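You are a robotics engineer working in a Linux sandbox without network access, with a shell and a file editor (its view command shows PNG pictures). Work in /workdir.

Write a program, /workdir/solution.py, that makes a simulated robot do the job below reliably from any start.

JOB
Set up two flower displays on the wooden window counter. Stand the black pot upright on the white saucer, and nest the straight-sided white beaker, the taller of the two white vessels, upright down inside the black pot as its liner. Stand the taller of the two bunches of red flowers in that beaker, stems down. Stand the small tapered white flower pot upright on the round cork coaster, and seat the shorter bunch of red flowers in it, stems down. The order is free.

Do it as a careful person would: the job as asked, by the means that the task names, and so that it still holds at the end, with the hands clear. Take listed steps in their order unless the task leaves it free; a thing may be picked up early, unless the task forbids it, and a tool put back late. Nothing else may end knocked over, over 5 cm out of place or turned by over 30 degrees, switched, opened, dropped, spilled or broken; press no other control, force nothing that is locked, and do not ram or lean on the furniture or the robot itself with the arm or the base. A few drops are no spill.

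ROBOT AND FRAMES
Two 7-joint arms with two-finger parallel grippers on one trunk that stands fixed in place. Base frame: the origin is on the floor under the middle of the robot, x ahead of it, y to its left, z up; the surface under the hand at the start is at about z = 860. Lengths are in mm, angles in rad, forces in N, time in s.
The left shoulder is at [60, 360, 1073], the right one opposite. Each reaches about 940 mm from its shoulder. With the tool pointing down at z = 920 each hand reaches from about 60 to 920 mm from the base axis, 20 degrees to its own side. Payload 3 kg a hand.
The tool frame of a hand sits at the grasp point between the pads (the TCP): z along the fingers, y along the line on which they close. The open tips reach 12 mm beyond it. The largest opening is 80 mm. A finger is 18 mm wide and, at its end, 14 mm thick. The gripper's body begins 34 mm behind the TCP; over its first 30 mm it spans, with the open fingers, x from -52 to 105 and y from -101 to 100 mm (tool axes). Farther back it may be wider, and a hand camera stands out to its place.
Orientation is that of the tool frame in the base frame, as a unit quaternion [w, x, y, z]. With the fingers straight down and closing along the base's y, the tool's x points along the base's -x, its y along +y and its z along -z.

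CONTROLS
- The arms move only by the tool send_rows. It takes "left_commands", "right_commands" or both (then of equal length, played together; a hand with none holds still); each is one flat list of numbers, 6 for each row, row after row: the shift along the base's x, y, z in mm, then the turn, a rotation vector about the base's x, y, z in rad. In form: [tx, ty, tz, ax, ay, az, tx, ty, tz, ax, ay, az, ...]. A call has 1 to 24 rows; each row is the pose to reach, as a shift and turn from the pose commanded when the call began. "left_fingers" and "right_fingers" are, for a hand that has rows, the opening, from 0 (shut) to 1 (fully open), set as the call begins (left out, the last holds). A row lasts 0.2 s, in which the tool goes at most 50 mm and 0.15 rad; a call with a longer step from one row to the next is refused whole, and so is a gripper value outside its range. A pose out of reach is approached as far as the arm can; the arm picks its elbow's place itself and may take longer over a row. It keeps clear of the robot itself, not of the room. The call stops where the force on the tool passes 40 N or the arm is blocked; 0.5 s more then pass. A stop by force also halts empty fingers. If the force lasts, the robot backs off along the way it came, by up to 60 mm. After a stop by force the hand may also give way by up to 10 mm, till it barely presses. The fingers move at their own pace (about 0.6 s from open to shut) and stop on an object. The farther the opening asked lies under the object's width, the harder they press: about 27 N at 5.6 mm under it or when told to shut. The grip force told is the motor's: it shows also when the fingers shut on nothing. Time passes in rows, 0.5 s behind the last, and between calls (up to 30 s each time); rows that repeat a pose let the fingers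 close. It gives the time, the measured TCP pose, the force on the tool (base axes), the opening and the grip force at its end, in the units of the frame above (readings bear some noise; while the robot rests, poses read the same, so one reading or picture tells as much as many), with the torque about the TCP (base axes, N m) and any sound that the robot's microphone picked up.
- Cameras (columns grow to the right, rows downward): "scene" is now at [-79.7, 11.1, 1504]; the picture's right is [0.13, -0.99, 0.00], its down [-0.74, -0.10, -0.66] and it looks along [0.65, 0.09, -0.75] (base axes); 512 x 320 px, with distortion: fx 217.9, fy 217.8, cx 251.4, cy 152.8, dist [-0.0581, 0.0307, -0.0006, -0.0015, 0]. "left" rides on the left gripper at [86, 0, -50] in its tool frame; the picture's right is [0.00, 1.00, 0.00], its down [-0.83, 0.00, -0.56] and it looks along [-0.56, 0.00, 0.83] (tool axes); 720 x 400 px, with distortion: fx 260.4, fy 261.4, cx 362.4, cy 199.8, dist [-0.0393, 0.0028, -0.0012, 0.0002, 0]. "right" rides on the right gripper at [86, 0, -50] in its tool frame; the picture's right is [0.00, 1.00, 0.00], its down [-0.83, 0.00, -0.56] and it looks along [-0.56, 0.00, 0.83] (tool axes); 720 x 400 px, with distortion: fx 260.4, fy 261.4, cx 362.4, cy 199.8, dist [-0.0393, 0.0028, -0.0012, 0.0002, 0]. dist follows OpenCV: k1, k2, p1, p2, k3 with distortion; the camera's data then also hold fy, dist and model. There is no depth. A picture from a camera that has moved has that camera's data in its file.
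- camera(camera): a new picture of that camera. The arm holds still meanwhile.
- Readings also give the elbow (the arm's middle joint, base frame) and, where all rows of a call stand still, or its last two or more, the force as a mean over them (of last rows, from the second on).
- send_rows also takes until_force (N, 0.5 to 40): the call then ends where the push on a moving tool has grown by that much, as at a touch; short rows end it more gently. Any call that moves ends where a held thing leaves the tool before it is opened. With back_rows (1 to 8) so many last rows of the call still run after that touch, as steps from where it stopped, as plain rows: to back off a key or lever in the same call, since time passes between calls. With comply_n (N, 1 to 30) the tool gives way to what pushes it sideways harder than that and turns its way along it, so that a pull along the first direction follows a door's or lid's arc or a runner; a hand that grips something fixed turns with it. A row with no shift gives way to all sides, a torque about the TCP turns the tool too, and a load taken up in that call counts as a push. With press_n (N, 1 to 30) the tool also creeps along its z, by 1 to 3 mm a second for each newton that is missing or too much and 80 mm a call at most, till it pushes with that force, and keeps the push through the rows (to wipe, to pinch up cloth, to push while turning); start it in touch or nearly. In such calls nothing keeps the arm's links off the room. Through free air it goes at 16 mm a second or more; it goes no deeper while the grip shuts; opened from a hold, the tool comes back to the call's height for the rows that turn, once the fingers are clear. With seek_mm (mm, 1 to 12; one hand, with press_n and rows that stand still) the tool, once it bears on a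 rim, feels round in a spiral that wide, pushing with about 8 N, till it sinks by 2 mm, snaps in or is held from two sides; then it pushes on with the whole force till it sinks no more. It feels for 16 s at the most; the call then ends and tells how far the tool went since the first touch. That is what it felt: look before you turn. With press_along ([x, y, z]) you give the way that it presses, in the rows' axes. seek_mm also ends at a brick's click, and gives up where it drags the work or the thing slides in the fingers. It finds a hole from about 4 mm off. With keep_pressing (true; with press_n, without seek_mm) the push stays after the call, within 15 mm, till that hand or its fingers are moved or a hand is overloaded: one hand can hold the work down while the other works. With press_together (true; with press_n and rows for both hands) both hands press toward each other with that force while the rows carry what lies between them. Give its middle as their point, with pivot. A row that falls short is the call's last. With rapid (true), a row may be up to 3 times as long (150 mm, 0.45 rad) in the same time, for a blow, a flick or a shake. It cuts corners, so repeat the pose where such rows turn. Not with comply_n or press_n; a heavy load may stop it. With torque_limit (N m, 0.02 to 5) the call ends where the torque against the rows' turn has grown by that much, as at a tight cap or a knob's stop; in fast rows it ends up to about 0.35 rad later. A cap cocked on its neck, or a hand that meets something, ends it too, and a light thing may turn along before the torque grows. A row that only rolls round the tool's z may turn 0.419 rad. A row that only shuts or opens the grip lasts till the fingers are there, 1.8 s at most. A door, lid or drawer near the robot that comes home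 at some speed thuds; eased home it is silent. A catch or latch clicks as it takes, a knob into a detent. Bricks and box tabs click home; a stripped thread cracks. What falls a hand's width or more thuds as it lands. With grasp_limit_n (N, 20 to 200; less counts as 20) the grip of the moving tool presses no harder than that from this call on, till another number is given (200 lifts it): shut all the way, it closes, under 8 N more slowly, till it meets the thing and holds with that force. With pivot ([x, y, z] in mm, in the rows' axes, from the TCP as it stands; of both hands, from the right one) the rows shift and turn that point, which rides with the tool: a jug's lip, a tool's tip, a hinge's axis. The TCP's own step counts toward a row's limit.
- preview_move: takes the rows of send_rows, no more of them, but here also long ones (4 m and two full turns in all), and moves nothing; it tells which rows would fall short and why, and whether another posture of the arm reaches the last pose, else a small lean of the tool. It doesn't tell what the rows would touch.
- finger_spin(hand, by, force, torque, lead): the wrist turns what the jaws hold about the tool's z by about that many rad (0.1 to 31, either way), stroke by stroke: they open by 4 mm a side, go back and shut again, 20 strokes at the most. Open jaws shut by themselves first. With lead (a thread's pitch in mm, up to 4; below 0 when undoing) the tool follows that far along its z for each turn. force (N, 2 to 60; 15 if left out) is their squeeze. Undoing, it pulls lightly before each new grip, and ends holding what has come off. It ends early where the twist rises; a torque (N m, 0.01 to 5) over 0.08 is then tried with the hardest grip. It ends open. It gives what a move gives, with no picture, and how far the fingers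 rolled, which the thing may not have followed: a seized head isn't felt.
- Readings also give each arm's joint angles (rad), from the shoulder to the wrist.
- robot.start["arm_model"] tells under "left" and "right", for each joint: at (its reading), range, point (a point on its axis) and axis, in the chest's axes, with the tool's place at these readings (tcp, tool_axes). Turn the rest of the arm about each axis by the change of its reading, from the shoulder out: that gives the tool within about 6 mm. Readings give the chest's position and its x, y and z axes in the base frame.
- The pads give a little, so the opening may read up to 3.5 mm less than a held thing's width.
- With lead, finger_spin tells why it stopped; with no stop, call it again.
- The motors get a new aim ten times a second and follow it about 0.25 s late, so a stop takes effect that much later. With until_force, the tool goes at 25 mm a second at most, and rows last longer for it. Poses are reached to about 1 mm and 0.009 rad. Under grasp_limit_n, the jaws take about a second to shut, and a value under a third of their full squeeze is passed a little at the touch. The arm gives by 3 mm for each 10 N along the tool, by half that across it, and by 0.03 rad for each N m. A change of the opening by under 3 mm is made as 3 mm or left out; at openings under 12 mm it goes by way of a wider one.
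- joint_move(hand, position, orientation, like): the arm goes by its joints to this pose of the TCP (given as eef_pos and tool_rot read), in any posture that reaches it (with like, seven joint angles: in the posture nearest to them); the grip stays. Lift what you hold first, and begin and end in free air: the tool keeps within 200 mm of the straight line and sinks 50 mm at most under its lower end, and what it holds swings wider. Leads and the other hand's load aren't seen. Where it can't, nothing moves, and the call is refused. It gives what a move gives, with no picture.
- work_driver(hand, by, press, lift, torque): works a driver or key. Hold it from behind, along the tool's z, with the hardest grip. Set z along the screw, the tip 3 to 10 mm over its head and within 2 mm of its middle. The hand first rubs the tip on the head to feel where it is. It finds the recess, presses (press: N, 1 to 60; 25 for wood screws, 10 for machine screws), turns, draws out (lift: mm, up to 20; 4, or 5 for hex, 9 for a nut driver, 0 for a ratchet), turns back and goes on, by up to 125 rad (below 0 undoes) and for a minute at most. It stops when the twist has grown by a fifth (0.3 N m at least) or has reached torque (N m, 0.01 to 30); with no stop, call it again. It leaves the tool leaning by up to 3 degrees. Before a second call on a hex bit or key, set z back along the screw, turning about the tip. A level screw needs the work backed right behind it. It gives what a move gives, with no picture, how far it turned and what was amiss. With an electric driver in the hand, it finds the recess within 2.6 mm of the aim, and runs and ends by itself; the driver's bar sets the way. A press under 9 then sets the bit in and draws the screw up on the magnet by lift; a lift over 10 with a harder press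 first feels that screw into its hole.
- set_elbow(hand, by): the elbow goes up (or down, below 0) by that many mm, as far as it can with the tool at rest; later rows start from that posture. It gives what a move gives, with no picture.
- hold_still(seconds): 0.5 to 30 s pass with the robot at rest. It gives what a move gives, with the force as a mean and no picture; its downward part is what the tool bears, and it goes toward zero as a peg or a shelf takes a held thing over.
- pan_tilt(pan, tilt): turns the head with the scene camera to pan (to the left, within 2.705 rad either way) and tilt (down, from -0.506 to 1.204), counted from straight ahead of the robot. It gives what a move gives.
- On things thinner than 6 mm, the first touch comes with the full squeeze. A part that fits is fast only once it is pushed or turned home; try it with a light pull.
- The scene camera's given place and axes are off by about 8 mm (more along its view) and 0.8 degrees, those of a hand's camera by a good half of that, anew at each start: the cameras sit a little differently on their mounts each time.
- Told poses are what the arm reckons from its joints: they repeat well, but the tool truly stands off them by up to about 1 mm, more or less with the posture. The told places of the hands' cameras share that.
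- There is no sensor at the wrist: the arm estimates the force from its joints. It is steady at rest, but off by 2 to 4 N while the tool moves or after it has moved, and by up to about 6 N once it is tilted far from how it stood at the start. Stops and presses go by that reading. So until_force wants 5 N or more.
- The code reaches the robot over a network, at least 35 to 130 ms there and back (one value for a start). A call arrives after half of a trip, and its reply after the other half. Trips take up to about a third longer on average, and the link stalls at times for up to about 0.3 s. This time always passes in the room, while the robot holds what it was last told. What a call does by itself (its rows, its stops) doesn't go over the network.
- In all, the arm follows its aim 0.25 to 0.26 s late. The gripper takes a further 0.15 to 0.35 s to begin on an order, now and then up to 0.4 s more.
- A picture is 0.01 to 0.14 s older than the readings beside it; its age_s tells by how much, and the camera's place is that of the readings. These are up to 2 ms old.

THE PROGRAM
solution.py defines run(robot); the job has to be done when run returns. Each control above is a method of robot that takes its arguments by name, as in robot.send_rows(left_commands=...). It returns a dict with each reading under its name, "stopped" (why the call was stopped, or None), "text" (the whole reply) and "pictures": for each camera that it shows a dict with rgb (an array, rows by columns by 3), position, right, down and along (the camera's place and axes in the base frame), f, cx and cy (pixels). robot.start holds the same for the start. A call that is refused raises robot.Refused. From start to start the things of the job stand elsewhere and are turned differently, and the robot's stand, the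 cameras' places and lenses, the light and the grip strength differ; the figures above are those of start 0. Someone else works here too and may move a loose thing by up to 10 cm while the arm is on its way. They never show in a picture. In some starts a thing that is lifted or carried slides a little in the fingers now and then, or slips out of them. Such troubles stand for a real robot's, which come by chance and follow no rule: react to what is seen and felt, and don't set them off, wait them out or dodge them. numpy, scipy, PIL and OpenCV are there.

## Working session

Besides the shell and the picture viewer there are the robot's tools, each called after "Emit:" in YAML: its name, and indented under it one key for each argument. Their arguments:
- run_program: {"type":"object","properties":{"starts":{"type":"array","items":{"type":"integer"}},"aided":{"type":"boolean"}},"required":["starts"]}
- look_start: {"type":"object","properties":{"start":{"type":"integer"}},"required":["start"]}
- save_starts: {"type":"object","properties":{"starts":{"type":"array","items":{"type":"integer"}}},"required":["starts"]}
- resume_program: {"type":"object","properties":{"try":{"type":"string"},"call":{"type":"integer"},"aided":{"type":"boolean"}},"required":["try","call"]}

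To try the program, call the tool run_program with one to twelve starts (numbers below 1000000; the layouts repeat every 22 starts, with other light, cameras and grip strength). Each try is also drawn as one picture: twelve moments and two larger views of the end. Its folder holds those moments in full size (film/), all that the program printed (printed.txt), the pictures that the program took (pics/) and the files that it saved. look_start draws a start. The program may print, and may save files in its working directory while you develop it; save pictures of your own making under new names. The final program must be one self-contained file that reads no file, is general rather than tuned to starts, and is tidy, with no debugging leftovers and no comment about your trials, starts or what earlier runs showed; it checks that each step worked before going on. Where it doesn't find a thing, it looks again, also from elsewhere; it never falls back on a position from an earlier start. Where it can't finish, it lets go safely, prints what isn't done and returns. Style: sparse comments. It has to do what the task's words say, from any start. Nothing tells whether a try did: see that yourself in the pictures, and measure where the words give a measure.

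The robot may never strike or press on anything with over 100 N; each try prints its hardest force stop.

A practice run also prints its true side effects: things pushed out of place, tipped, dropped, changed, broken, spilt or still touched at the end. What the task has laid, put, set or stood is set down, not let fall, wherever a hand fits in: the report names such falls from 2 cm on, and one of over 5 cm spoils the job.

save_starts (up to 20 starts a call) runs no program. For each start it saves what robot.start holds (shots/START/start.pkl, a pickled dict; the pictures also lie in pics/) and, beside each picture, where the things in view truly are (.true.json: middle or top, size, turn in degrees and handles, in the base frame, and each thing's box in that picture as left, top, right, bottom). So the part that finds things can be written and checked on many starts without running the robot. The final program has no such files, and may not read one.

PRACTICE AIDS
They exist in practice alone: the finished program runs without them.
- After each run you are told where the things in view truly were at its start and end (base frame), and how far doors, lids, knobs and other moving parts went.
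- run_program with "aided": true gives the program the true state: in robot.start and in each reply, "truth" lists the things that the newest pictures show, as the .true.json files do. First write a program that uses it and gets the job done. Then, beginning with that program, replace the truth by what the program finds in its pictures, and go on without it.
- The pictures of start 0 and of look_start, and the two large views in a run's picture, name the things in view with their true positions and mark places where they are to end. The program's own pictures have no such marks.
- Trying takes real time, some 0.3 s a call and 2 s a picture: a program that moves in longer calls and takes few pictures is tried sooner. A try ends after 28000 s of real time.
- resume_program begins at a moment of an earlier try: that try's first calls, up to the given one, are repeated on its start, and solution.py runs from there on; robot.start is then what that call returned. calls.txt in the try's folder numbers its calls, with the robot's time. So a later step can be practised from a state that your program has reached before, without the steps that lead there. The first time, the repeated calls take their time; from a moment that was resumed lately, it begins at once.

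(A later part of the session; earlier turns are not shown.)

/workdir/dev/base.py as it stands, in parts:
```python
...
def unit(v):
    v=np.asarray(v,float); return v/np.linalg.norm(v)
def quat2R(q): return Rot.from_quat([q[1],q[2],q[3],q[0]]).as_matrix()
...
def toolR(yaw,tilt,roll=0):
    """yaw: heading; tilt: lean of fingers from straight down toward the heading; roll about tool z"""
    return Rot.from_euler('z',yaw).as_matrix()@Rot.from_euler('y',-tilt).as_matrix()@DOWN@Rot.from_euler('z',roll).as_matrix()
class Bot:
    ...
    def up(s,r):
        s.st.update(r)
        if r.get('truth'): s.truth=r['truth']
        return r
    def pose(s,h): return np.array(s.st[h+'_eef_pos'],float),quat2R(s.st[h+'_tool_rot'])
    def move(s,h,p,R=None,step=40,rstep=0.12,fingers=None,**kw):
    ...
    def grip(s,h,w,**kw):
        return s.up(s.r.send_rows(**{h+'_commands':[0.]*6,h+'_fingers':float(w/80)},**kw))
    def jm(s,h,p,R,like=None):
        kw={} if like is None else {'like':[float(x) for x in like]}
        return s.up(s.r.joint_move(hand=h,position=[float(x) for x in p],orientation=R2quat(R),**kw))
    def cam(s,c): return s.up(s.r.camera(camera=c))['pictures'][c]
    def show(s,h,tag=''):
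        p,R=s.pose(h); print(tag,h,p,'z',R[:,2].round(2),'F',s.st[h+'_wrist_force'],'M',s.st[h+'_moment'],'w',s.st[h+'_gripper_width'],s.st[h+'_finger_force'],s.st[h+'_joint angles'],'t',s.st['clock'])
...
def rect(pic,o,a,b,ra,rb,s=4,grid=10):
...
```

View /workdir/dev/m.png

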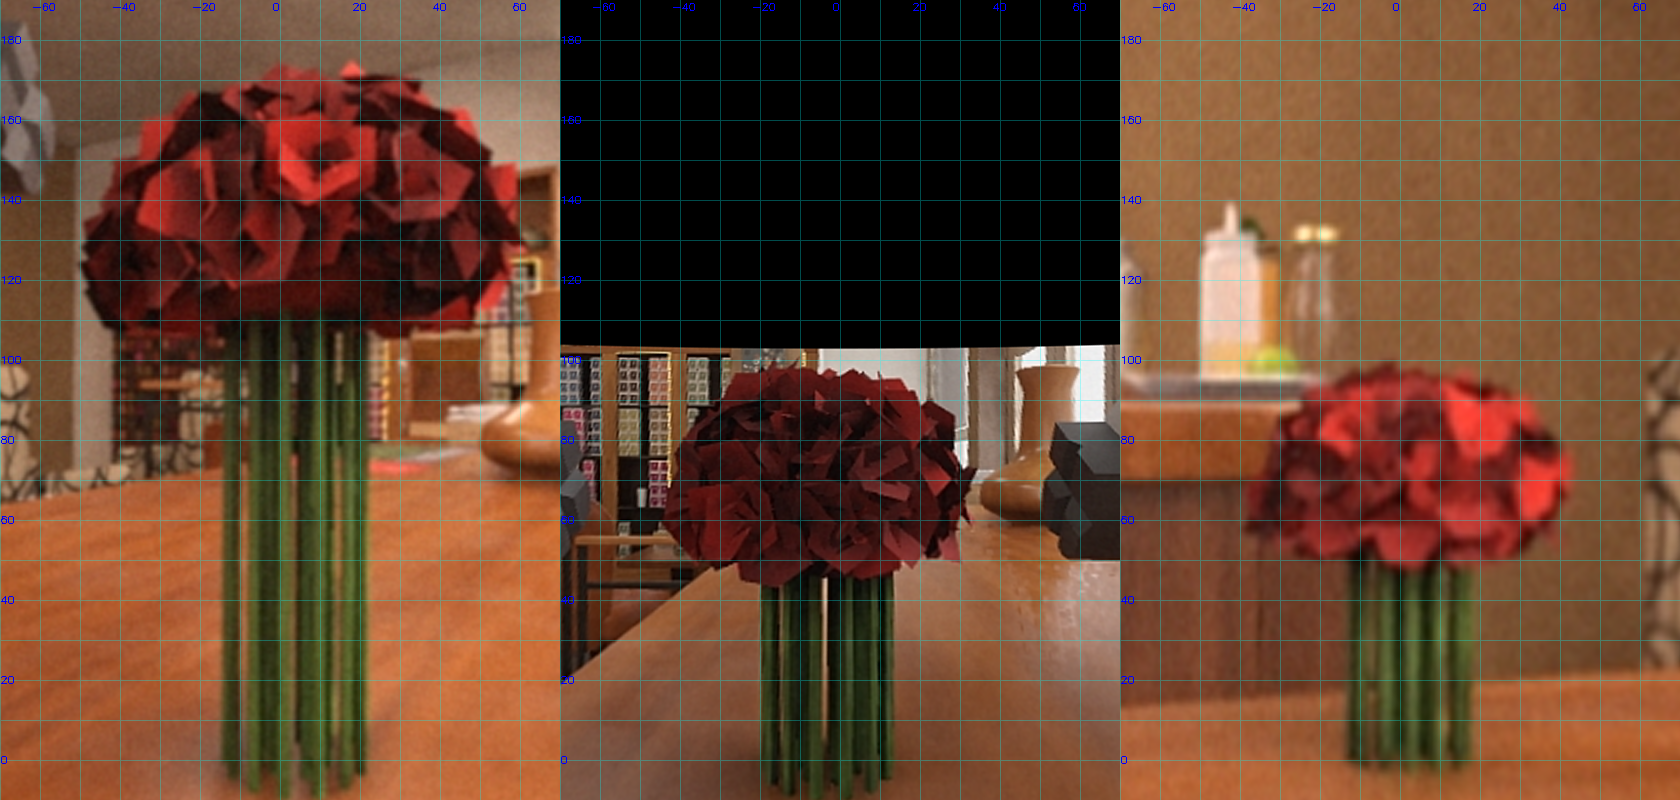

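View /workdir/dev/m2.png

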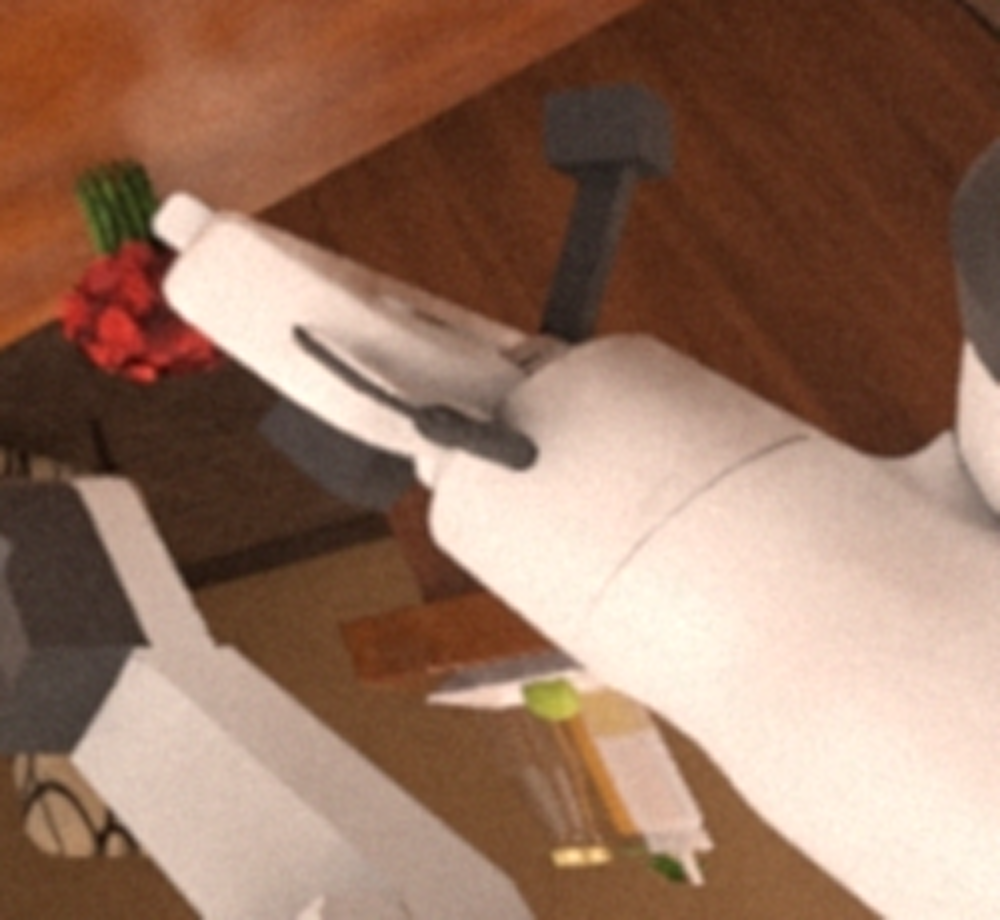

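```bash
cd /workdir; cat >> dev/base.py <<'E'
KEYS={'pot':100,'saucer':150,'beaker':58,'tall':108,'small':54,'coaster':100,'short':84}
def things(truth):
    o={}
    for t in truth:
        if 'centre' not in t: continue
        n=t['name']; m=max(t['size'])
        if n=='flower pot': n='pot' if m>80 else 'small'
        if n=='bunch of flowers': n='tall' if m>135 else 'short'
        o[n]=t
    return o
def tell(b,n,cam='scene'):
    b.cam(cam); t=things(b.truth).get(n)
    print('   truth',n,None if t is None else (t['centre'],t['yaw'],t['tilt'],t['foot_top_z'],t['size']))
    return t
E
cat > solution.py <<'E'
import sys; sys.path.insert(0,'/workdir/dev')
from base import *
def run(robot):
    b=Bot(robot)
    T=things(b.truth)
    # tall: closing direction along yaw+90 => heading = yaw
    h='right'; c=np.array(T['tall']['centre']); R=toolR(np.radians(-83+180),0)
    b.move(h,[c[0],c[1],1100],R); b.show(h)
    for z in (175,170,166,162,158,154,150,146,142):
        r=b.move(h,[c[0],c[1],860+z],R,until_force=6); b.show(h,'z%d'%z)
        if r['stopped']: break
        b.grip(h,0,grasp_limit_n=20); b.show(h,'  shut'); t=tell(b,'tall',h); b.grip(h,80)
        if t is not None: c=np.array(t['centre'])
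    b.move(h,[c[0],c[1],1100],R); b.move(h,[600,-300,1150],toolR(0,0))
    h='left'; c=np.array(T['short']['centre']); R=toolR(np.radians(145-180),0)
    b.move(h,[c[0],c[1],1050],R); b.show(h)
    for z in (100,92,84,76,70):
        r=b.move(h,[c[0],c[1],860+z],R,until_force=6); b.show(h,'z%d'%z)
        if r['stopped']: break
        b.grip(h,0,grasp_limit_n=20); b.show(h,'  shut'); t=tell(b,'short',h); b.grip(h,80)
        if t is not None: c=np.array(t['centre'])
    b.grip(h,0,grasp_limit_n=200); b.show(h,'  shut')
    b.up(robot.hold_still(seconds=1)); b.show(h)
    b.move(h,[c[0],c[1],1000],R); b.up(robot.hold_still(seconds=1)); b.show(h); tell(b,'short',h)
    b.move(h,[c[0],c[1],931],R); b.grip(h,80); b.move(h,[c[0],c[1],1000],R); b.up(robot.hold_still(seconds=1)); b.show(h); tell(b,'short',h)
E
```

```text
(no output)
```

Emit:
run_program:
  starts: [0]
  aided: true

```text
start 0: the program ran to its end; ended at 85 s after 51 calls; force stops 0; side effects: none; picture: runs/005_start0/film.png
truly, at the start (base frame, mm): flower pot middle [352.0, 159.0, 903.0], turned 95.0 degrees; saucer middle [591.0, 107.0, 870.0], turned 174.0 degrees; beaker middle [486.0, 244.0, 895.0], turned 43.0 degrees; bunch of flowers middle [771.0, -39.0, 945.0], turned -83.0 degrees; shelf cup top [486.0, 244.0, 864.0], turned 43.0 degrees; flower pot middle [565.0, -200.0, 888.0], turned -159.0 degrees; coaster middle [391.0, -186.0, 863.0], turned 170.0 degrees; bunch of flowers middle [781.0, 252.0, 910.0], turned 145.0 degrees; flowers red pot top [565.0, -200.0, 865.0], turned -159.0 degrees
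truly, at the end (base frame, mm): flower pot middle [352.0, 159.0, 903.0], turned 95.0 degrees; saucer middle [591.0, 107.0, 870.0], turned 174.0 degrees; beaker middle [486.0, 244.0, 895.0], turned 43.0 degrees; bunch of flowers middle [771.0, -42.0, 945.0], turned -99.0 degrees; shelf cup top [486.0, 244.0, 864.0], turned 43.0 degrees; flower pot middle [565.0, -200.0, 888.0], turned -159.0 degrees; coaster middle [391.0, -186.0, 863.0], turned 170.0 degrees; bunch of flowers middle [825.0, 279.0, 888.0], turned 146.0 degrees; flowers red pot top [565.0, -200.0, 865.0], turned -159.0 degrees
rt ([771.0, 255.0, 910.0], 106.0, 0, [860.0, 959.0], [84.0, 68.0, 99.0])
z92 left [770.  254.3 948.9] z [-0.    0.01 -1.  ] F [0.7, 0.5, 1.7] M [0.04, -0.1, 0.02] w 79.6 0.0 [0.063, 0.651, 0.113, 1.442, -0.093, 1.058, -0.414] t 49.2
  shut left [770.1 254.5 948.8] z [-0.    0.01 -1.  ] F [0.7, 0.5, 1.6] M [0.04, -0.12, 0.03] w 0.0 21.0 [0.061, 0.651, 0.113, 1.442, -0.093, 1.058, -0.414] t 52.2
   truth short ([835.0, 288.0, 888.0], 160.0, 76, [832.0, 943.0], [84.0, 68.0, 99.0])
z84 left [835.3 288.5 943.7] z [-0. -0. -1.] F [-1.0, -0.9, 2.5] M [-0.04, -0.33, -0.09] w 79.6 0.1 [0.035, 0.923, 0.101, 0.983, -0.082, 1.243, -0.483] t 57.4
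  shut left [835.2 288.3 943.5] z [-0.01 -0.   -1.  ] F [-0.8, -0.8, 2.6] M [-0.03, -0.31, -0.07] w 0.0 21.1 [0.035, 0.923, 0.101, 0.984, -0.082, 1.241, -0.483] t 60.5
   truth short ([835.0, 288.0, 888.0], 160.0, 76, [832.0, 943.0], [84.0, 68.0, 99.0])
z76 left [834.8 288.1 936. ] z [-0. -0. -1.] F [-1.6, -0.3, 4.5] M [0.04, -0.27, 0.06] w 80.0 0.0 [0.035, 0.925, 0.101, 1.0, -0.082, 1.223, -0.482] t 62.9
  shut left [834.8 288.2 935.7] z [-0. -0. -1.] F [-1.8, 0.0, 4.3] M [0.03, -0.29, 0.07] w 0.0 15.4 [0.033, 0.925, 0.103, 1.0, -0.084, 1.223, -0.49] t 66.3
   truth short ([835.0, 288.0, 888.0], 160.0, 76, [832.0, 943.0], [84.0, 68.0, 99.0])
z70 left [834.8 288.  931. ] z [ 0.01 -0.   -1.  ] F [-1.8, 0.3, 3.9] M [-0.03, -0.28, 0.04] w 80.0 0.1 [0.035, 0.92, 0.099, 1.023, -0.086, 1.196, -0.48] t 68.6
  shut left [835.2 287.7 934.3] z [ 0.01 -0.   -1.  ] F [-2.2, 1.0, 8.8] M [-0.08, -0.24, -0.1] w 0.0 21.3 [0.037, 0.92, 0.099, 1.016, -0.086, 1.203, -0.478] t 71.8
   truth short ([826.0, 281.0, 888.0], 146.0, 77, [833.0, 942.0], [84.0, 68.0, 99.0])
  shut left [835.6 287.6 934.4] z [ 0. -0. -1.] F [-0.1, 1.4, 3.2] M [-0.21, -0.15, -0.14] w 0.0 22.0 [0.037, 0.925, 0.099, 1.005, -0.086, 1.211, -0.478] t 75.4
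 left [835.5 287.7 934.4] z [ 0. -0. -1.] F [-0.1, 1.6, 3.3] M [-0.23, -0.15, -0.12] w 0.0 21.1 [0.037, 0.925, 0.099, 1.005, -0.086, 1.211, -0.478] t 77.0
 left [825.4 281.2 995.8] z [ 0.  0. -1.] F [0.2, -0.1, 2.5] M [0.09, -0.02, -0.08] w 0.0 21.0 [0.042, 0.834, 0.106, 1.007, -0.082, 1.304, -0.478] t 79.6
   truth short ([825.0, 280.0, 888.0], 146.0, 76, [832.0, 943.0], [84.0, 68.0, 99.0])
 left [825.4 281.  997.4] z [ 0.  0. -1.] F [-0.1, -0.3, 0.8] M [0.0, -0.13, -0.13] w 79.6 0.1 [0.044, 0.833, 0.105, 1.005, -0.08, 1.306, -0.469] t 85.0
   truth short ([825.0, 279.0, 888.0], 146.0, 76, [832.0, 943.0], [84.0, 68.0, 99.0])
```

```bash
cd /workdir; d=$(ls -d runs/* | tail -1); echo $d; cut -c1-190 $d/printed.txt
```

```text
runs/005_start0
 right [ 759.2  -46.4 1103.7] z [-0. -0. -1.] F [-1.9, -1.0, 1.3] M [0.19, 0.01, 0.11] w 80.0 0.1 [0.365, 0.944, 0.173, 0.538, -0.14, 1.669, -1.136] t 3.9
z175 right [ 770.6  -39.6 1036.2] z [ 0. -0. -1.] F [-2.3, -1.0, 2.2] M [0.2, -0.18, 0.13] w 80.0 0.0 [0.342, 0.929, 0.187, 0.745, -0.154, 1.478, -1.216] t 7.3
  shut right [ 771.1  -40.  1040.9] z [ 0.01  0.   -1.  ] F [-0.5, 0.9, 8.3] M [0.01, -0.07, 0.04] w 0.0 2.8 [0.337, 0.911, 0.19, 0.766, -0.152, 1.464, -1.223] t 10.5
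   truth tall ([767.0, -39.0, 945.0], -83.0, 0, [860.0, 1030.0], [108.0, 89.0, 170.0])
z170 right [ 766.8  -38.  1025.7] z [-0.  0. -1.] F [-2.2, -0.3, 1.1] M [0.06, -0.2, 0.04] w 80.0 0.1 [0.335, 0.899, 0.194, 0.824, -0.15, 1.433, -1.216] t 13.6
  shut right [ 767.8  -38.3 1040.6] z [ 0.01  0.   -1.  ] F [-0.6, -1.5, 21.2] M [0.03, -0.03, -0.01] w 0.4 8.9 [0.337, 0.894, 0.192, 0.799, -0.152, 1.45, -1.216] t 18.2
   truth tall ([765.0, -41.0, 945.0], -93.0, 0, [859.0, 1030.0], [108.0, 89.0, 170.0])
z166 right [ 763.8  -40.1 1010.6] z [-0.01 -0.   -1.  ] F [-0.8, 0.2, 1.5] M [0.07, -0.09, 0.05] w 80.0 0.1 [0.325, 0.88, 0.195, 0.895, -0.148, 1.389, -1.213] t 21.8
  shut right [ 763.7  -40.5 1013.2] z [-0.02 -0.01 -1.  ] F [-0.6, -0.3, 6.0] M [-0.01, 0.18, 0.04] w 75.3 15.7 [0.33, 0.892, 0.194, 0.867, -0.15, 1.415, -1.213] t 23.7
   truth tall ([764.0, -41.0, 945.0], -93.0, 1, [859.0, 1032.0], [108.0, 89.0, 170.0])
z162 right [ 764.5  -40.6 1017.6] z [ 0.01  0.   -1.  ] F [-1.3, -3.0, 0.2] M [0.27, -0.1, -0.06] w 80.0 0.0 [0.321, 0.853, 0.197, 0.929, -0.15, 1.365, -1.22] t 26.9
  shut right [ 764.6  -40.5 1022.4] z [ 0.01  0.01 -1.  ] F [-3.2, 0.0, 6.4] M [0.06, -0.07, -0.11] w 65.1 16.2 [0.321, 0.855, 0.199, 0.913, -0.148, 1.379, -1.22] t 28.5
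   truth tall ([766.0, -42.0, 946.0], -93.0, 4, [857.0, 1034.0], [108.0, 89.0, 170.0])
STOP stopped in row 1 (right hand): the force on the tool changed by as much as was asked; the commanded pose now lies on the row's line, as far along as the tool got
z158 right [ 766.8  -42.5 1019.6] z [ 0.01  0.   -1.  ] F [0.2, -1.0, 2.8] M [0.24, 0.08, 0.0] w 80.0 0.2 [0.321, 0.864, 0.195, 0.904, -0.152, 1.381, -1.215] t 32.0
 left [ 780.6  251.6 1050.5] z [-0. -0. -1.] F [0.9, 0.3, -0.1] M [0.02, 0.06, -0.14] w 80.0 0.1 [0.061, 0.614, 0.126, 1.239, -0.072, 1.292, -0.428] t 38.9
z100 left [781.3 251.5 959.9] z [-0.  0. -1.] F [0.7, -0.1, 2.8] M [0.04, -0.09, 0.09] w 80.0 0.0 [0.065, 0.679, 0.117, 1.365, -0.087, 1.103, -0.415] t 43.2
  shut left [781.6 250.8 966. ] z [ 0.  0. -1.] F [1.5, 0.9, 6.7] M [-0.18, 0.0, -0.15] w 21.4 3.0 [0.063, 0.672, 0.119, 1.365, -0.084, 1.107, -0.419] t 45.4
   truth short ([771.0, 255.0, 910.0], 106.0, 0, [860.0, 959.0], [84.0, 68.0, 99.0])
z92 left [770.  254.3 948.9] z [-0.    0.01 -1.  ] F [0.7, 0.5, 1.7] M [0.04, -0.1, 0.02] w 79.6 0.0 [0.063, 0.651, 0.113, 1.442, -0.093, 1.058, -0.414] t 49.2
  shut left [770.1 254.5 948.8] z [-0.    0.01 -1.  ] F [0.7, 0.5, 1.6] M [0.04, -0.12, 0.03] w 0.0 21.0 [0.061, 0.651, 0.113, 1.442, -0.093, 1.058, -0.414] t 52.2
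   truth short ([835.0, 288.0, 888.0], 160.0, 76, [832.0, 943.0], [84.0, 68.0, 99.0])
z84 left [835.3 288.5 943.7] z [-0. -0. -1.] F [-1.0, -0.9, 2.5] M [-0.04, -0.33, -0.09] w 79.6 0.1 [0.035, 0.923, 0.101, 0.983, -0.082, 1.243, -0.483] t 57.4
  shut left [835.2 288.3 943.5] z [-0.01 -0.   -1.  ] F [-0.8, -0.8, 2.6] M [-0.03, -0.31, -0.07] w 0.0 21.1 [0.035, 0.923, 0.101, 0.984, -0.082, 1.241, -0.483] t 60.5
   truth short ([835.0, 288.0, 888.0], 160.0, 76, [832.0, 943.0], [84.0, 68.0, 99.0])
z76 left [834.8 288.1 936. ] z [-0. -0. -1.] F [-1.6, -0.3, 4.5] M [0.04, -0.27, 0.06] w 80.0 0.0 [0.035, 0.925, 0.101, 1.0, -0.082, 1.223, -0.482] t 62.9
  shut left [834.8 288.2 935.7] z [-0. -0. -1.] F [-1.8, 0.0, 4.3] M [0.03, -0.29, 0.07] w 0.0 15.4 [0.033, 0.925, 0.103, 1.0, -0.084, 1.223, -0.49] t 66.3
   truth short ([835.0, 288.0, 888.0], 160.0, 76, [832.0, 943.0], [84.0, 68.0, 99.0])
z70 left [834.8 288.  931. ] z [ 0.01 -0.   -1.  ] F [-1.8, 0.3, 3.9] M [-0.03, -0.28, 0.04] w 80.0 0.1 [0.035, 0.92, 0.099, 1.023, -0.086, 1.196, -0.48] t 68.6
  shut left [835.2 287.7 934.3] z [ 0.01 -0.   -1.  ] F [-2.2, 1.0, 8.8] M [-0.08, -0.24, -0.1] w 0.0 21.3 [0.037, 0.92, 0.099, 1.016, -0.086, 1.203, -0.478] t 71.8
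   truth short ([826.0, 281.0, 888.0], 146.0, 77, [833.0, 942.0], [84.0, 68.0, 99.0])
  shut left [835.6 287.6 934.4] z [ 0. -0. -1.] F [-0.1, 1.4, 3.2] M [-0.21, -0.15, -0.14] w 0.0 22.0 [0.037, 0.925, 0.099, 1.005, -0.086, 1.211, -0.478] t 75.4
 left [835.5 287.7 934.4] z [ 0. -0. -1.] F [-0.1, 1.6, 3.3] M [-0.23, -0.15, -0.12] w 0.0 21.1 [0.037, 0.925, 0.099, 1.005, -0.086, 1.211, -0.478] t 77.0
 left [825.4 281.2 995.8] z [ 0.  0. -1.] F [0.2, -0.1, 2.5] M [0.09, -0.02, -0.08] w 0.0 21.0 [0.042, 0.834, 0.106, 1.007, -0.082, 1.304, -0.478] t 79.6
   truth short ([825.0, 280.0, 888.0], 146.0, 76, [832.0, 943.0], [84.0, 68.0, 99.0])
 left [825.4 281.  997.4] z [ 0.  0. -1.] F [-0.1, -0.3, 0.8] M [0.0, -0.13, -0.13] w 79.6 0.1 [0.044, 0.833, 0.105, 1.005, -0.08, 1.306, -0.469] t 85.0
   truth short ([825.0, 279.0, 888.0], 146.0, 76, [832.0, 943.0], [84.0, 68.0, 99.0])
```

```bash
cd /workdir; cat > dev/kin.py <<'E'
import numpy as np
from base import *
def skew(a): return np.array([[0,-a[2],a[1]],[a[2],0,-a[0]],[-a[1],a[0],0]])
class Kin:
    def __init__(s,start,h):
        m=start['arm_model'][h]; s.q0=np.array(m['at']); s.lim=np.array(m['range'])
        C=np.array(start['chest axes'],float).T; o=np.array(start['chest position'],float)
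        s.ax=np.array([unit(C@a) for a in m['axis']]); s.pt=np.array(m['point'])@C.T+o
        s.tcp=C@m['tcp']+o; s.R0=Rot.from_matrix(C@np.array(m['tool_axes']).T).as_matrix()
        s.K=np.array([skew(a) for a in s.ax]); s.K2=s.K@s.K
    def chain(s,q):
        q=np.atleast_2d(q); d=q-s.q0; n=len(q)
        R=np.tile(np.eye(3),(n,1,1)); t=np.zeros((n,3)); Rs=[];ts=[]
        for i in range(7):
            Ri=np.eye(3)+np.sin(d[:,i])[:,None,None]*s.K[i]+(1-np.cos(d[:,i]))[:,None,None]*s.K2[i]
            t=t+np.einsum('nij,nj->ni',R,s.pt[i]-Ri@s.pt[i]); R=R@Ri; Rs.append(R); ts.append(t)
        return np.stack(Rs,1),np.stack(ts,1)
    def fk(s,q):
        R,t=s.chain(q); return R[:,6]@s.tcp+t[:,6],R[:,6]@s.R0
    def jac(s,q):
        R,t=s.chain(q); p=R[:,6]@s.tcp+t[:,6]
        a=np.einsum('nkij,kj->nki',R,s.ax); o=np.einsum('nkij,kj->nki',R,s.pt)+t
        J=np.concatenate([np.cross(a,p[:,None]-o)/300,a],2).transpose(0,2,1)
        return p,R[:,6]@s.R0,J
    def ik(s,P,Rt,q,it=60,margin=0.08):
        q=np.array(np.atleast_2d(q),float); lo,hi=s.lim[:,0]+margin,s.lim[:,1]-margin
        for k in range(it):
            p,R,J=s.jac(q)
            e=np.concatenate([(P-p)/300,Rot.from_matrix(Rt@R.transpose(0,2,1)).as_rotvec()],1)
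            dq=(J.transpose(0,2,1)@np.linalg.solve(J@J.transpose(0,2,1)+1e-3*np.eye(6),e[...,None]))[...,0]
            dq*=np.minimum(1,0.4/(np.abs(dq).max(1,keepdims=True)+1e-9))
            q=np.clip(q+dq,lo,hi)
        return q,np.linalg.norm(e,axis=1)*300
E
python3 - <<'E'
import sys; sys.path.insert(0,'/workdir/dev')
from kin import *
st=pickle.load(open('/workdir/shots/0/start.pkl','rb'))
L=Kin(st,'left'); Rr=Kin(st,'right')
for k,q,p in [(L,[0.209,-0.332,0.283,2.553,0.119,0.909,0.403],[429.8,159.3,1019.9]),(L,[0.382,-0.709,0.342,2.883,0.274,0.951,0.485],[299.1,159,1000.2]),(Rr,[0.073,0.449,0.38,2.145,0.12,-0.33,-0.293],[700.5,-79.9,989.5]),(Rr,[0.365,0.944,0.173,0.538,-0.14,1.669,-1.136],[759.2,-46.4,1103.7]),(L,[0.035,0.923,0.101,0.983,-0.082,1.243,-0.483],[835.3,288.5,943.7])]:
    print(k.fk(q)[0]-p)
np.set_printoptions(precision=3,suppress=True,linewidth=150)
for k in (L,Rr):
    R,t=k.chain(np.zeros(7)); print(np.einsum('kij,kj->ki',R[0],k.pt)+t[0]); print(np.einsum('kij,kj->ki',R[0],k.ax)); print(k.fk(np.zeros(7)))
E
cat > solution.py <<'E'
import sys; sys.path.insert(0,'/workdir/dev')
from kin import *
def run(robot):
    np.set_printoptions(precision=3,suppress=True,linewidth=150)
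    b=Bot(robot); K={h:Kin(robot.start,h) for h in ('left','right')}
    log=[]
    def shot(c):
        p=b.cam(c); log.append((c,p,{k:v for k,v in b.st.items() if k not in('pictures',)}))
    def go(h,p,R,seed=None):
        q0=b.st[h+'_joint angles'] if seed is None else seed
        q,e=K[h].ik(np.array(p,float),R,q0); print('plan',q[0],e)
        try: r=b.jm(h,p,R,q[0]); print('   ',r['stopped'],r['text'][:0]); b.show(h)
        except robot.Refused as ex: print('refused',ex)
    b.up(robot.pan_tilt(pan=0,tilt=0.5))
    # left camera looks toward -y, level
    Rl=toolR(-np.pi/2,np.pi/2-np.radians(34))
    go('left',[560,170,1230],Rl)
    for yaw in (0,np.pi/2,np.pi*0.9,-np.pi/2):
        go('right',[560,-80,1150],toolR(yaw,0)); shot('left')
    go('right',[560,-80,1150],toolR(0,0)); 
    go('right',[560,-20,1190],toolR(0,0)); shot('left'); shot('scene')
    b.grip('right',0); shot('left');  shot('right')
    go('right',[560,-20,1190],toolR(np.pi/2,0)); shot('left')
    b.grip('right',80); shot('left')
    go('right',[560,-200,1100],toolR(0,0)); shot('left'); shot('scene'); shot('right')
    # flipped wrist, level tool
    go('right',[760,-300,1150],toolR(0,np.pi/2,np.pi/2),seed=[0,0.3,0,1.8,1.5,0.3,0]); shot('scene'); shot('left')
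    for d in ([40,0,0],[0,0,-60],[-100,0,0],[0,0,0],[0,0,0]):
        p,R=b.pose('right'); b.move('right',p+d,R); b.show('right')
    go('right',[760,-300,1150],toolR(0,np.pi/2,np.pi/2),seed=[0,0.3,0,1.8,2.6,0.8,0]); shot('scene'); shot('left')
    for d in ([40,0,0],[0,0,-60],[-100,0,0],[0,0,0],[0,0,0]):
        p,R=b.pose('right'); b.move('right',p+d,R); b.show('right')
    pickle.dump(log,open('log.pkl','wb'))
E
```

```text
[[ 0.42418218 -0.15417033  0.38894826]]
[[0.41231671 0.04743027 0.01080117]]
[[ 0.31901695 -0.62199718  0.13167029]]
[[-0.24857512 -0.00599494 -0.7679748 ]]
[[ 0.19103908 -0.1732032  -0.21433792]]
[[  60.272  359.888 1073.   ]
 [  60.272  359.888 1073.   ]
 [  60.258  359.852 1389.007]
 [ 142.799  359.875 1389.041]
 [  60.411  359.878 1773.034]
 [  60.411  359.878 1773.034]
 [ -27.611  359.944 1880.046]]
[[ 0.  0. -1.]
 [ 0.  1.  0.]
 [-0.  0. -1.]
 [ 0.  1. -0.]
 [-0. -0. -1.]
 [ 0.  1. -0.]
 [-0. -0. -1.]]
(array([[ -27.607,  359.911, 1980.046]]), array([[[ 1.,  0.,  0.],
        [-0.,  1.,  0.],
        [-0., -0.,  1.]]]))
[[  60.128 -360.112 1073.   ]
 [  60.128 -360.112 1073.   ]
 [  60.093 -360.064 1388.984]
 [ 142.605 -360.129 1389.044]
 [  60.142 -360.172 1773.093]
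 [  60.142 -360.172 1773.093]
 [ -27.825 -360.12  1880.163]]
[[ 0.  0.  1.]
 [ 0.  1.  0.]
 [-0. -0.  1.]
 [ 0.  1. -0.]
 [ 0.  0.  1.]
 [ 0.  1.  0.]
 [ 0. -0.  1.]]
(array([[ -27.83 , -360.183, 1980.163]]), array([[[ 1.,  0.,  0.],
        [-0.,  1., -0.],
        [-0.,  0.,  1.]]]))
```

Emit:
run_program:
  starts: [0]

```text
start 0: the program ran to its end; ended at 40 s after 41 calls; force stops 0; side effects: none; picture: runs/006_start0/film.png
truly, at the start (base frame, mm): flower pot middle [352.0, 159.0, 903.0], turned 95.0 degrees; saucer middle [591.0, 107.0, 870.0], turned 174.0 degrees; beaker middle [486.0, 244.0, 895.0], turned 43.0 degrees; bunch of flowers middle [771.0, -39.0, 945.0], turned -83.0 degrees; shelf cup top [486.0, 244.0, 864.0], turned 43.0 degrees; flower pot middle [565.0, -200.0, 888.0], turned -159.0 degrees; coaster middle [391.0, -186.0, 863.0], turned 170.0 degrees; bunch of flowers middle [781.0, 252.0, 910.0], turned 145.0 degrees; flowers red pot top [565.0, -200.0, 865.0], turned -159.0 degrees
truly, at the end (base frame, mm): flower pot middle [352.0, 159.0, 903.0], turned 95.0 degrees; saucer middle [591.0, 107.0, 870.0], turned 174.0 degrees; beaker middle [486.0, 244.0, 895.0], turned 43.0 degrees; bunch of flowers middle [771.0, -39.0, 945.0], turned -83.0 degrees; shelf cup top [486.0, 244.0, 864.0], turned 43.0 degrees; flower pot middle [565.0, -200.0, 888.0], turned -159.0 degrees; coaster middle [391.0, -186.0, 863.0], turned 170.0 degrees; bunch of flowers middle [781.0, 252.0, 910.0], turned 145.0 degrees; flowers red pot top [565.0, -200.0, 865.0], turned -159.0 degrees
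, -0.202] t 20.1
plan [-1.532 -1.179  1.182  1.497  1.177  1.958 -0.044] [0.]
    None 
 right [ 559.8  -20.2 1190. ] z [ 0.  0. -1.] F [0.5, -0.9, 0.3] M [0.23, 0.05, 0.04] w 80.0 0.0 [-1.51, -1.129, 1.222, 1.503, 1.124, 1.915, -0.03] t 21.3
plan [-1.448 -0.964  1.343  1.519  0.96   1.787 -1.536] [0.]
    None 
 right [ 560.   -20.  1189.6] z [-0.  0. -1.] F [-1.5, -1.3, 0.2] M [0.25, -0.1, 0.06] w 0.0 20.7 [-1.433, -0.901, 1.389, 1.525, 0.901, 1.745, -1.508] t 26.0
plan [-1.464 -1.174  1.226  2.004  1.064  1.692 -0.428] [0.]
    None 
 right [ 560.3 -199.7 1100. ] z [ 0.  0. -1.] F [-0.7, 2.0, -0.4] M [-0.05, 0.04, -0.11] w 80.0 0.0 [-1.44, -1.11, 1.248, 2.007, 1.018, 1.641, -0.403] t 30.0
plan [ 0.69   0.172 -0.615  2.004  2.782  0.572 -1.597] [153.786]
refused it found no way there; nothing moved
 right [ 600.1 -200.  1100.8] z [-0. -0. -1.] F [-0.4, -1.1, -0.8] M [0.1, -0.03, 0.05] w 80.0 0.1 [-1.566, -1.065, 1.33, 1.873, 1.014, 1.628, -0.377] t 31.3
 right [ 599.4 -200.2 1039.8] z [-0.  0. -1.] F [0.3, -0.8, 0.8] M [0.31, 0.21, 0.17] w 80.0 0.0 [-1.552, -1.119, 1.41, 1.969, 1.094, 1.536, -0.408] t 32.3
 right [ 499.9 -200.2 1040.3] z [ 0.  0. -1.] F [-1.2, -1.4, -0.4] M [0.47, -0.02, 0.06] w 80.0 0.1 [-1.232, -1.185, 1.246, 2.285, 1.073, 1.546, -0.435] t 33.5
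 right [ 500.1 -200.  1040.3] z [ 0. -0. -1.] F [-1.8, -1.8, 0.1] M [0.35, -0.06, 0.06] w 80.0 0.1 [-1.236, -1.183, 1.246, 2.281, 1.072, 1.548, -0.435] t 34.2
 right [ 500.1 -200.  1040.4] z [ 0.  0. -1.] F [-1.8, -1.8, 0.0] M [0.35, -0.05, 0.07] w 80.0 0.0 [-1.236, -1.183, 1.246, 2.281, 1.072, 1.548, -0.435] t 35.0
plan [ 0.514  0.155 -0.432  2.007  2.782  0.577 -1.637] [155.998]
refused it found no way there; nothing moved
 right [ 539.9 -199.8 1040.3] z [-0. -0. -1.] F [0.7, -1.3, 1.7] M [0.17, 0.11, 0.0] w 80.0 0.1 [-1.361, -1.147, 1.314, 2.161, 1.077, 1.536, -0.428] t 36.1
 right [ 540.5 -199.9  980.2] z [ 0.  0. -1.] F [-1.5, -0.7, 1.6] M [0.18, -0.03, 0.08] w 80.0 0.1 [-1.368, -1.182, 1.428, 2.222, 1.175, 1.447, -0.454] t 37.1
 right [ 439.7 -200.   979.7] z [ 0.  0. -1.] F [-0.3, -0.2, -0.5] M [0.0, 0.08, 0.01] w 80.0 0.1 [-1.035, -1.253, 1.292, 2.522, 1.164, 1.466, -0.44] t 38.2
 right [ 439.9 -200.   979.8] z [ 0. -0. -1.] F [-0.7, -0.9, -0.4] M [0.21, 0.1, 0.09] w 80.0 0.0 [-1.038, -1.253, 1.293, 2.519, 1.162, 1.47, -0.44] t 39.0
 right [ 439.9 -200.   979.8] z [ 0. -0. -1.] F [-0.9, -0.9, -0.3] M [0.19, 0.08, 0.09] w 80.0 0.0 [-1.037, -1.253, 1.293, 2.519, 1.162, 1.47, -0.44] t 39.8
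```

```bash
cd /workdir; d=runs/006_start0; cut -c1-190 $d/printed.txt | head -24; ls $d/pics | grep png | tr '\n' ' '; python3 - <<'E'
import sys; sys.path.insert(0,'/workdir/dev')
from kin import *
log=pickle.load(open('/workdir/runs/006_start0/log.pkl','rb'))
ims=[]
for c,p,st in log[:10]:
    if c!='left': continue
    P=np.array(st['right_eef_pos']); R=quat2R(st['right_tool_rot'])
    v=unit(P-p['position']); a=R[:,0] if abs(v@R[:,0])<abs(v@R[:,1]) else R[:,1]
    print(R.T@(p['position']-P))
    ims.append(rect(p,P,a,-R[:,2],(-130,130),(-30,260),s=2,grid=20))
ims+= [ims[0]*0]*(9-len(ims))
cv2.imwrite('/workdir/dev/m.png',np.vstack([np.hstack(ims[i:i+3]) for i in (0,3,6)]))
E
```

```text
plan [ 0.304 -0.188 -0.213  2.063  0.979  1.313 -1.773] [0.]
    None 
 left [ 559.7  169.9 1230.6] z [-0.   -0.83 -0.56] F [-1.2, 3.6, 1.4] M [0.28, -0.11, 0.0] w 80.0 0.1 [0.272, -0.185, -0.183, 2.059, 0.981, 1.321, -1.775] t 4.7
plan [ 0.364  0.035  0.149  1.822 -0.005  1.285  0.515] [0.]
    None 
 right [ 560.4  -79.6 1149.2] z [-0. -0. -1.] F [0.6, -1.0, 0.6] M [0.14, 0.1, 0.1] w 80.0 0.1 [0.363, 0.038, 0.152, 1.819, -0.007, 1.288, 0.52] t 5.7
plan [ 0.34   0.035  0.173  1.822 -0.006  1.285 -1.056] [0.]
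    None 
 right [ 560.2  -80.  1150.1] z [ 0.  0. -1.] F [-2.2, -1.1, 1.3] M [0.21, -0.2, 0.13] w 80.0 0.1 [0.333, 0.035, 0.178, 1.822, -0.003, 1.283, -1.056] t 8.6
plan [ 0.318  0.035  0.196  1.822 -0.007  1.285 -2.312] [0.]
    None 
 right [ 560.1  -80.  1150.1] z [ 0. -0. -1.] F [-2.4, 1.0, 1.3] M [-0.05, -0.11, 0.01] w 80.0 0.1 [0.312, 0.035, 0.201, 1.822, -0.009, 1.285, -2.313] t 11.2
plan [-0.047  0.041  0.569  1.821 -0.024  1.286 -3.568] [185.199]
    None 
 right [ 560.3  -79.9 1149.9] z [-0.  0. -1.] F [-0.9, -1.2, 0.2] M [0.11, -0.05, 0.09] w 80.0 0.0 [-0.777, 0.864, 1.773, 1.761, -0.84, 1.597, -3.644] t 14.6
plan [-0.374  1.648  2.296  1.705 -1.564  2.295 -3.568] [424.305]
    None 
 right [ 560.4  -80.5 1150.2] z [ 0.  0. -1.] F [0.4, -0.8, 1.8] M [0.14, 0.04, 0.11] w 80.0 0.0 [-1.485, -1.239, 1.173, 1.724, 1.162, 1.887, -0.202] t 20.1
plan [-1.532 -1.179  1.182  1.497  1.177  1.958 -0.044] [0.]
    None 
 right [ 559.8  -20.2 1190. ] z [ 0.  0. -1.] F [0.5, -0.9, 0.3] M [0.23, 0.05, 0.04] w 80.0 0.0 [-1.51, -1.129, 1.222, 1.503, 1.124, 1.915, -0.03] t 21.3
plan [-1.448 -0.964  1.343  1.519  0.96   1.787 -1.536] [0.]
    None 
 right [ 560.   -20.  1189.6] z [-0.  0. -1.] F [-1.5, -1.3, 0.2] M [0.25, -0.1, 0.06] w 0.0 20.7 [-1.433, -0.901, 1.389, 1.525, 0.901, 1.745, -1.508] t 26.0
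000_left.png 000_right.png 000_scene.png 005_left.png 007_left.png 010_left.png 012_left.png 016_left.png 017_scene.png 019_left.png 020_right.png 022_left.png 025_left.png 027_left.png 028_scene.png 029_right.png 031_scene.png 032_left.png 039_scene.png 040_left.png [  2.63550439 339.41465391 -39.17507915]
[-339.80138301    1.86110521  -36.73889479]
[-105.42540541 -322.92756757  -37.7       ]
[ 3.39407327e+02 -4.00179253e-02 -3.69400179e+01]
[-2.6040004e-01  2.8020004e+02  2.4000000e+00]
[ -0.61798841 279.49420503   3.05899421]
[-279.78801944    0.88446643    3.18934096]
[-279.79069485    1.28471948    2.79402463]
```

View /workdir/dev/m.png

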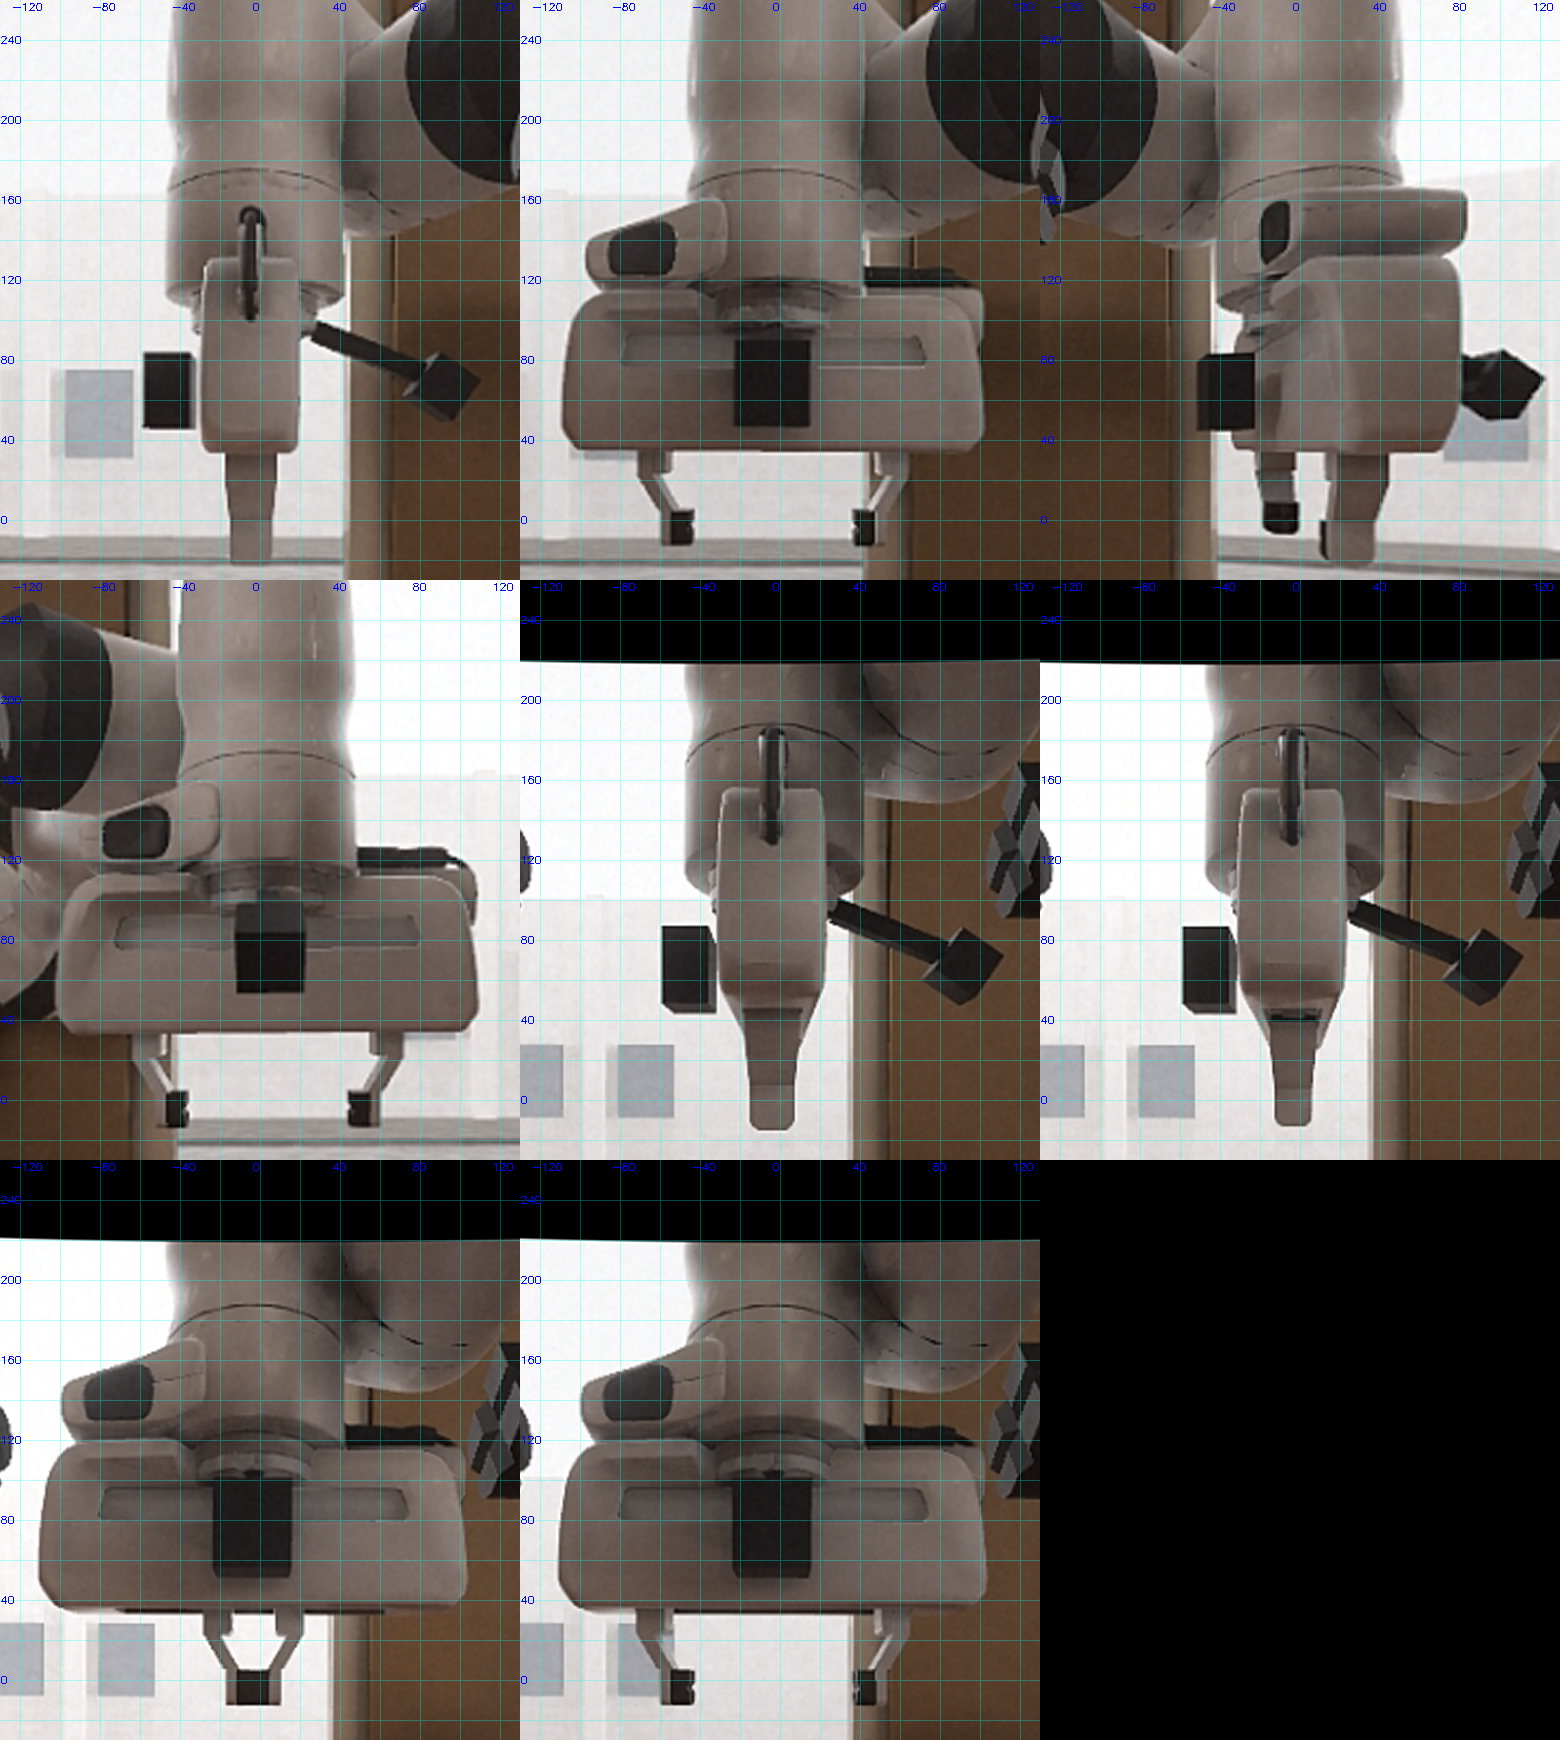

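```bash
cd /workdir; cat > solution.py <<'E'
import sys; sys.path.insert(0,'/workdir/dev')
from kin import *
def run(robot):
    np.set_printoptions(precision=3,suppress=True,linewidth=150)
    b=Bot(robot); log=[]
    def shot(c,tag):
        p=b.cam(c); log.append((tag,c,p,{k:v for k,v in b.st.items() if k not in('pictures',)}))
        t=things(b.truth).get(tag.split()[0]); print('   ',tag,c,None if t is None else (t['centre'],t['yaw'],t['tilt'],t['foot_top_z']))
    def still(h,tag): b.up(robot.hold_still(seconds=0.6)); b.show(h,tag)
    side=toolR(np.pi/2,np.radians(45))
    b.move('right',[470,-50,1100],side); b.move('right',[420,10,950],side); b.show('right'); shot('right','pot stand')
    # pot: pinch the wall on the +x side
    h='left'; R=toolR(-np.pi/2,0)@Rot.from_euler('x',0.0).as_matrix()
    b.move(h,[398,159,1050],R,fingers=0.4); b.move(h,[398,159,932],R); still(h,'down')
    b.grip(h,0); still(h,'shut'); shot('right','pot shut')
    b.move(h,[398,159,980],R); still(h,'up'); shot('right','pot up'); shot('left','pot up')
    r=b.move(h,[398,159,925],R,until_force=6); still(h,'down'); shot('right','pot down')
    b.grip(h,30); shot('right','pot open'); b.move(h,[398,159,1020],R)
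    b.move('right',[490,90,950],side); shot('right','beaker stand')
    # beaker: inside grip
    R=toolR(-np.pi/2,0)
    b.move(h,[486,244,1000],R,fingers=0.0); b.move(h,[486,244,925],R,until_force=6); still(h,'in')
    r=b.grip(h,80); still(h,'spread'); print(r['stopped']); shot('right','beaker spread')
    r=b.move(h,[486,244,965],R); still(h,'up'); print(r['stopped']); shot('right','beaker up'); shot('left','beaker up')
    r=b.move(h,[486,244,920],R,until_force=6); still(h,'down'); b.grip(h,5); shot('right','beaker free'); b.move(h,[486,244,1000],R)
    # beaker: wall pinch
    b.move(h,[513,244,1000],R,fingers=0.25); b.move(h,[513,244,928],R,until_force=6); b.grip(h,0); still(h,'shut')
    r=b.move(h,[513,244,965],R); still(h,'up'); shot('right','beaker up'); shot('left','beaker up')
    r=b.move(h,[513,244,922],R,until_force=6); still(h,'down'); b.grip(h,8); still(h,'open'); shot('right','beaker free'); b.move(h,[513,244,1100],R)
    b.move('right',[490,0,1100],side); s2=toolR(0,np.radians(45))
    b.move('right',[520,-200,1100],s2); b.move('right',[520,-200,945],s2); b.show('right'); shot('right','small stand')
    b.move('right',[560,-40,1050],toolR(np.pi/2,np.radians(45))); b.move('right',[590,-20,935],toolR(np.pi/2,np.radians(45))); shot('right','saucer stand')
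    pickle.dump(log,open('log.pkl','wb'))
E
```

```text
(no output)
```

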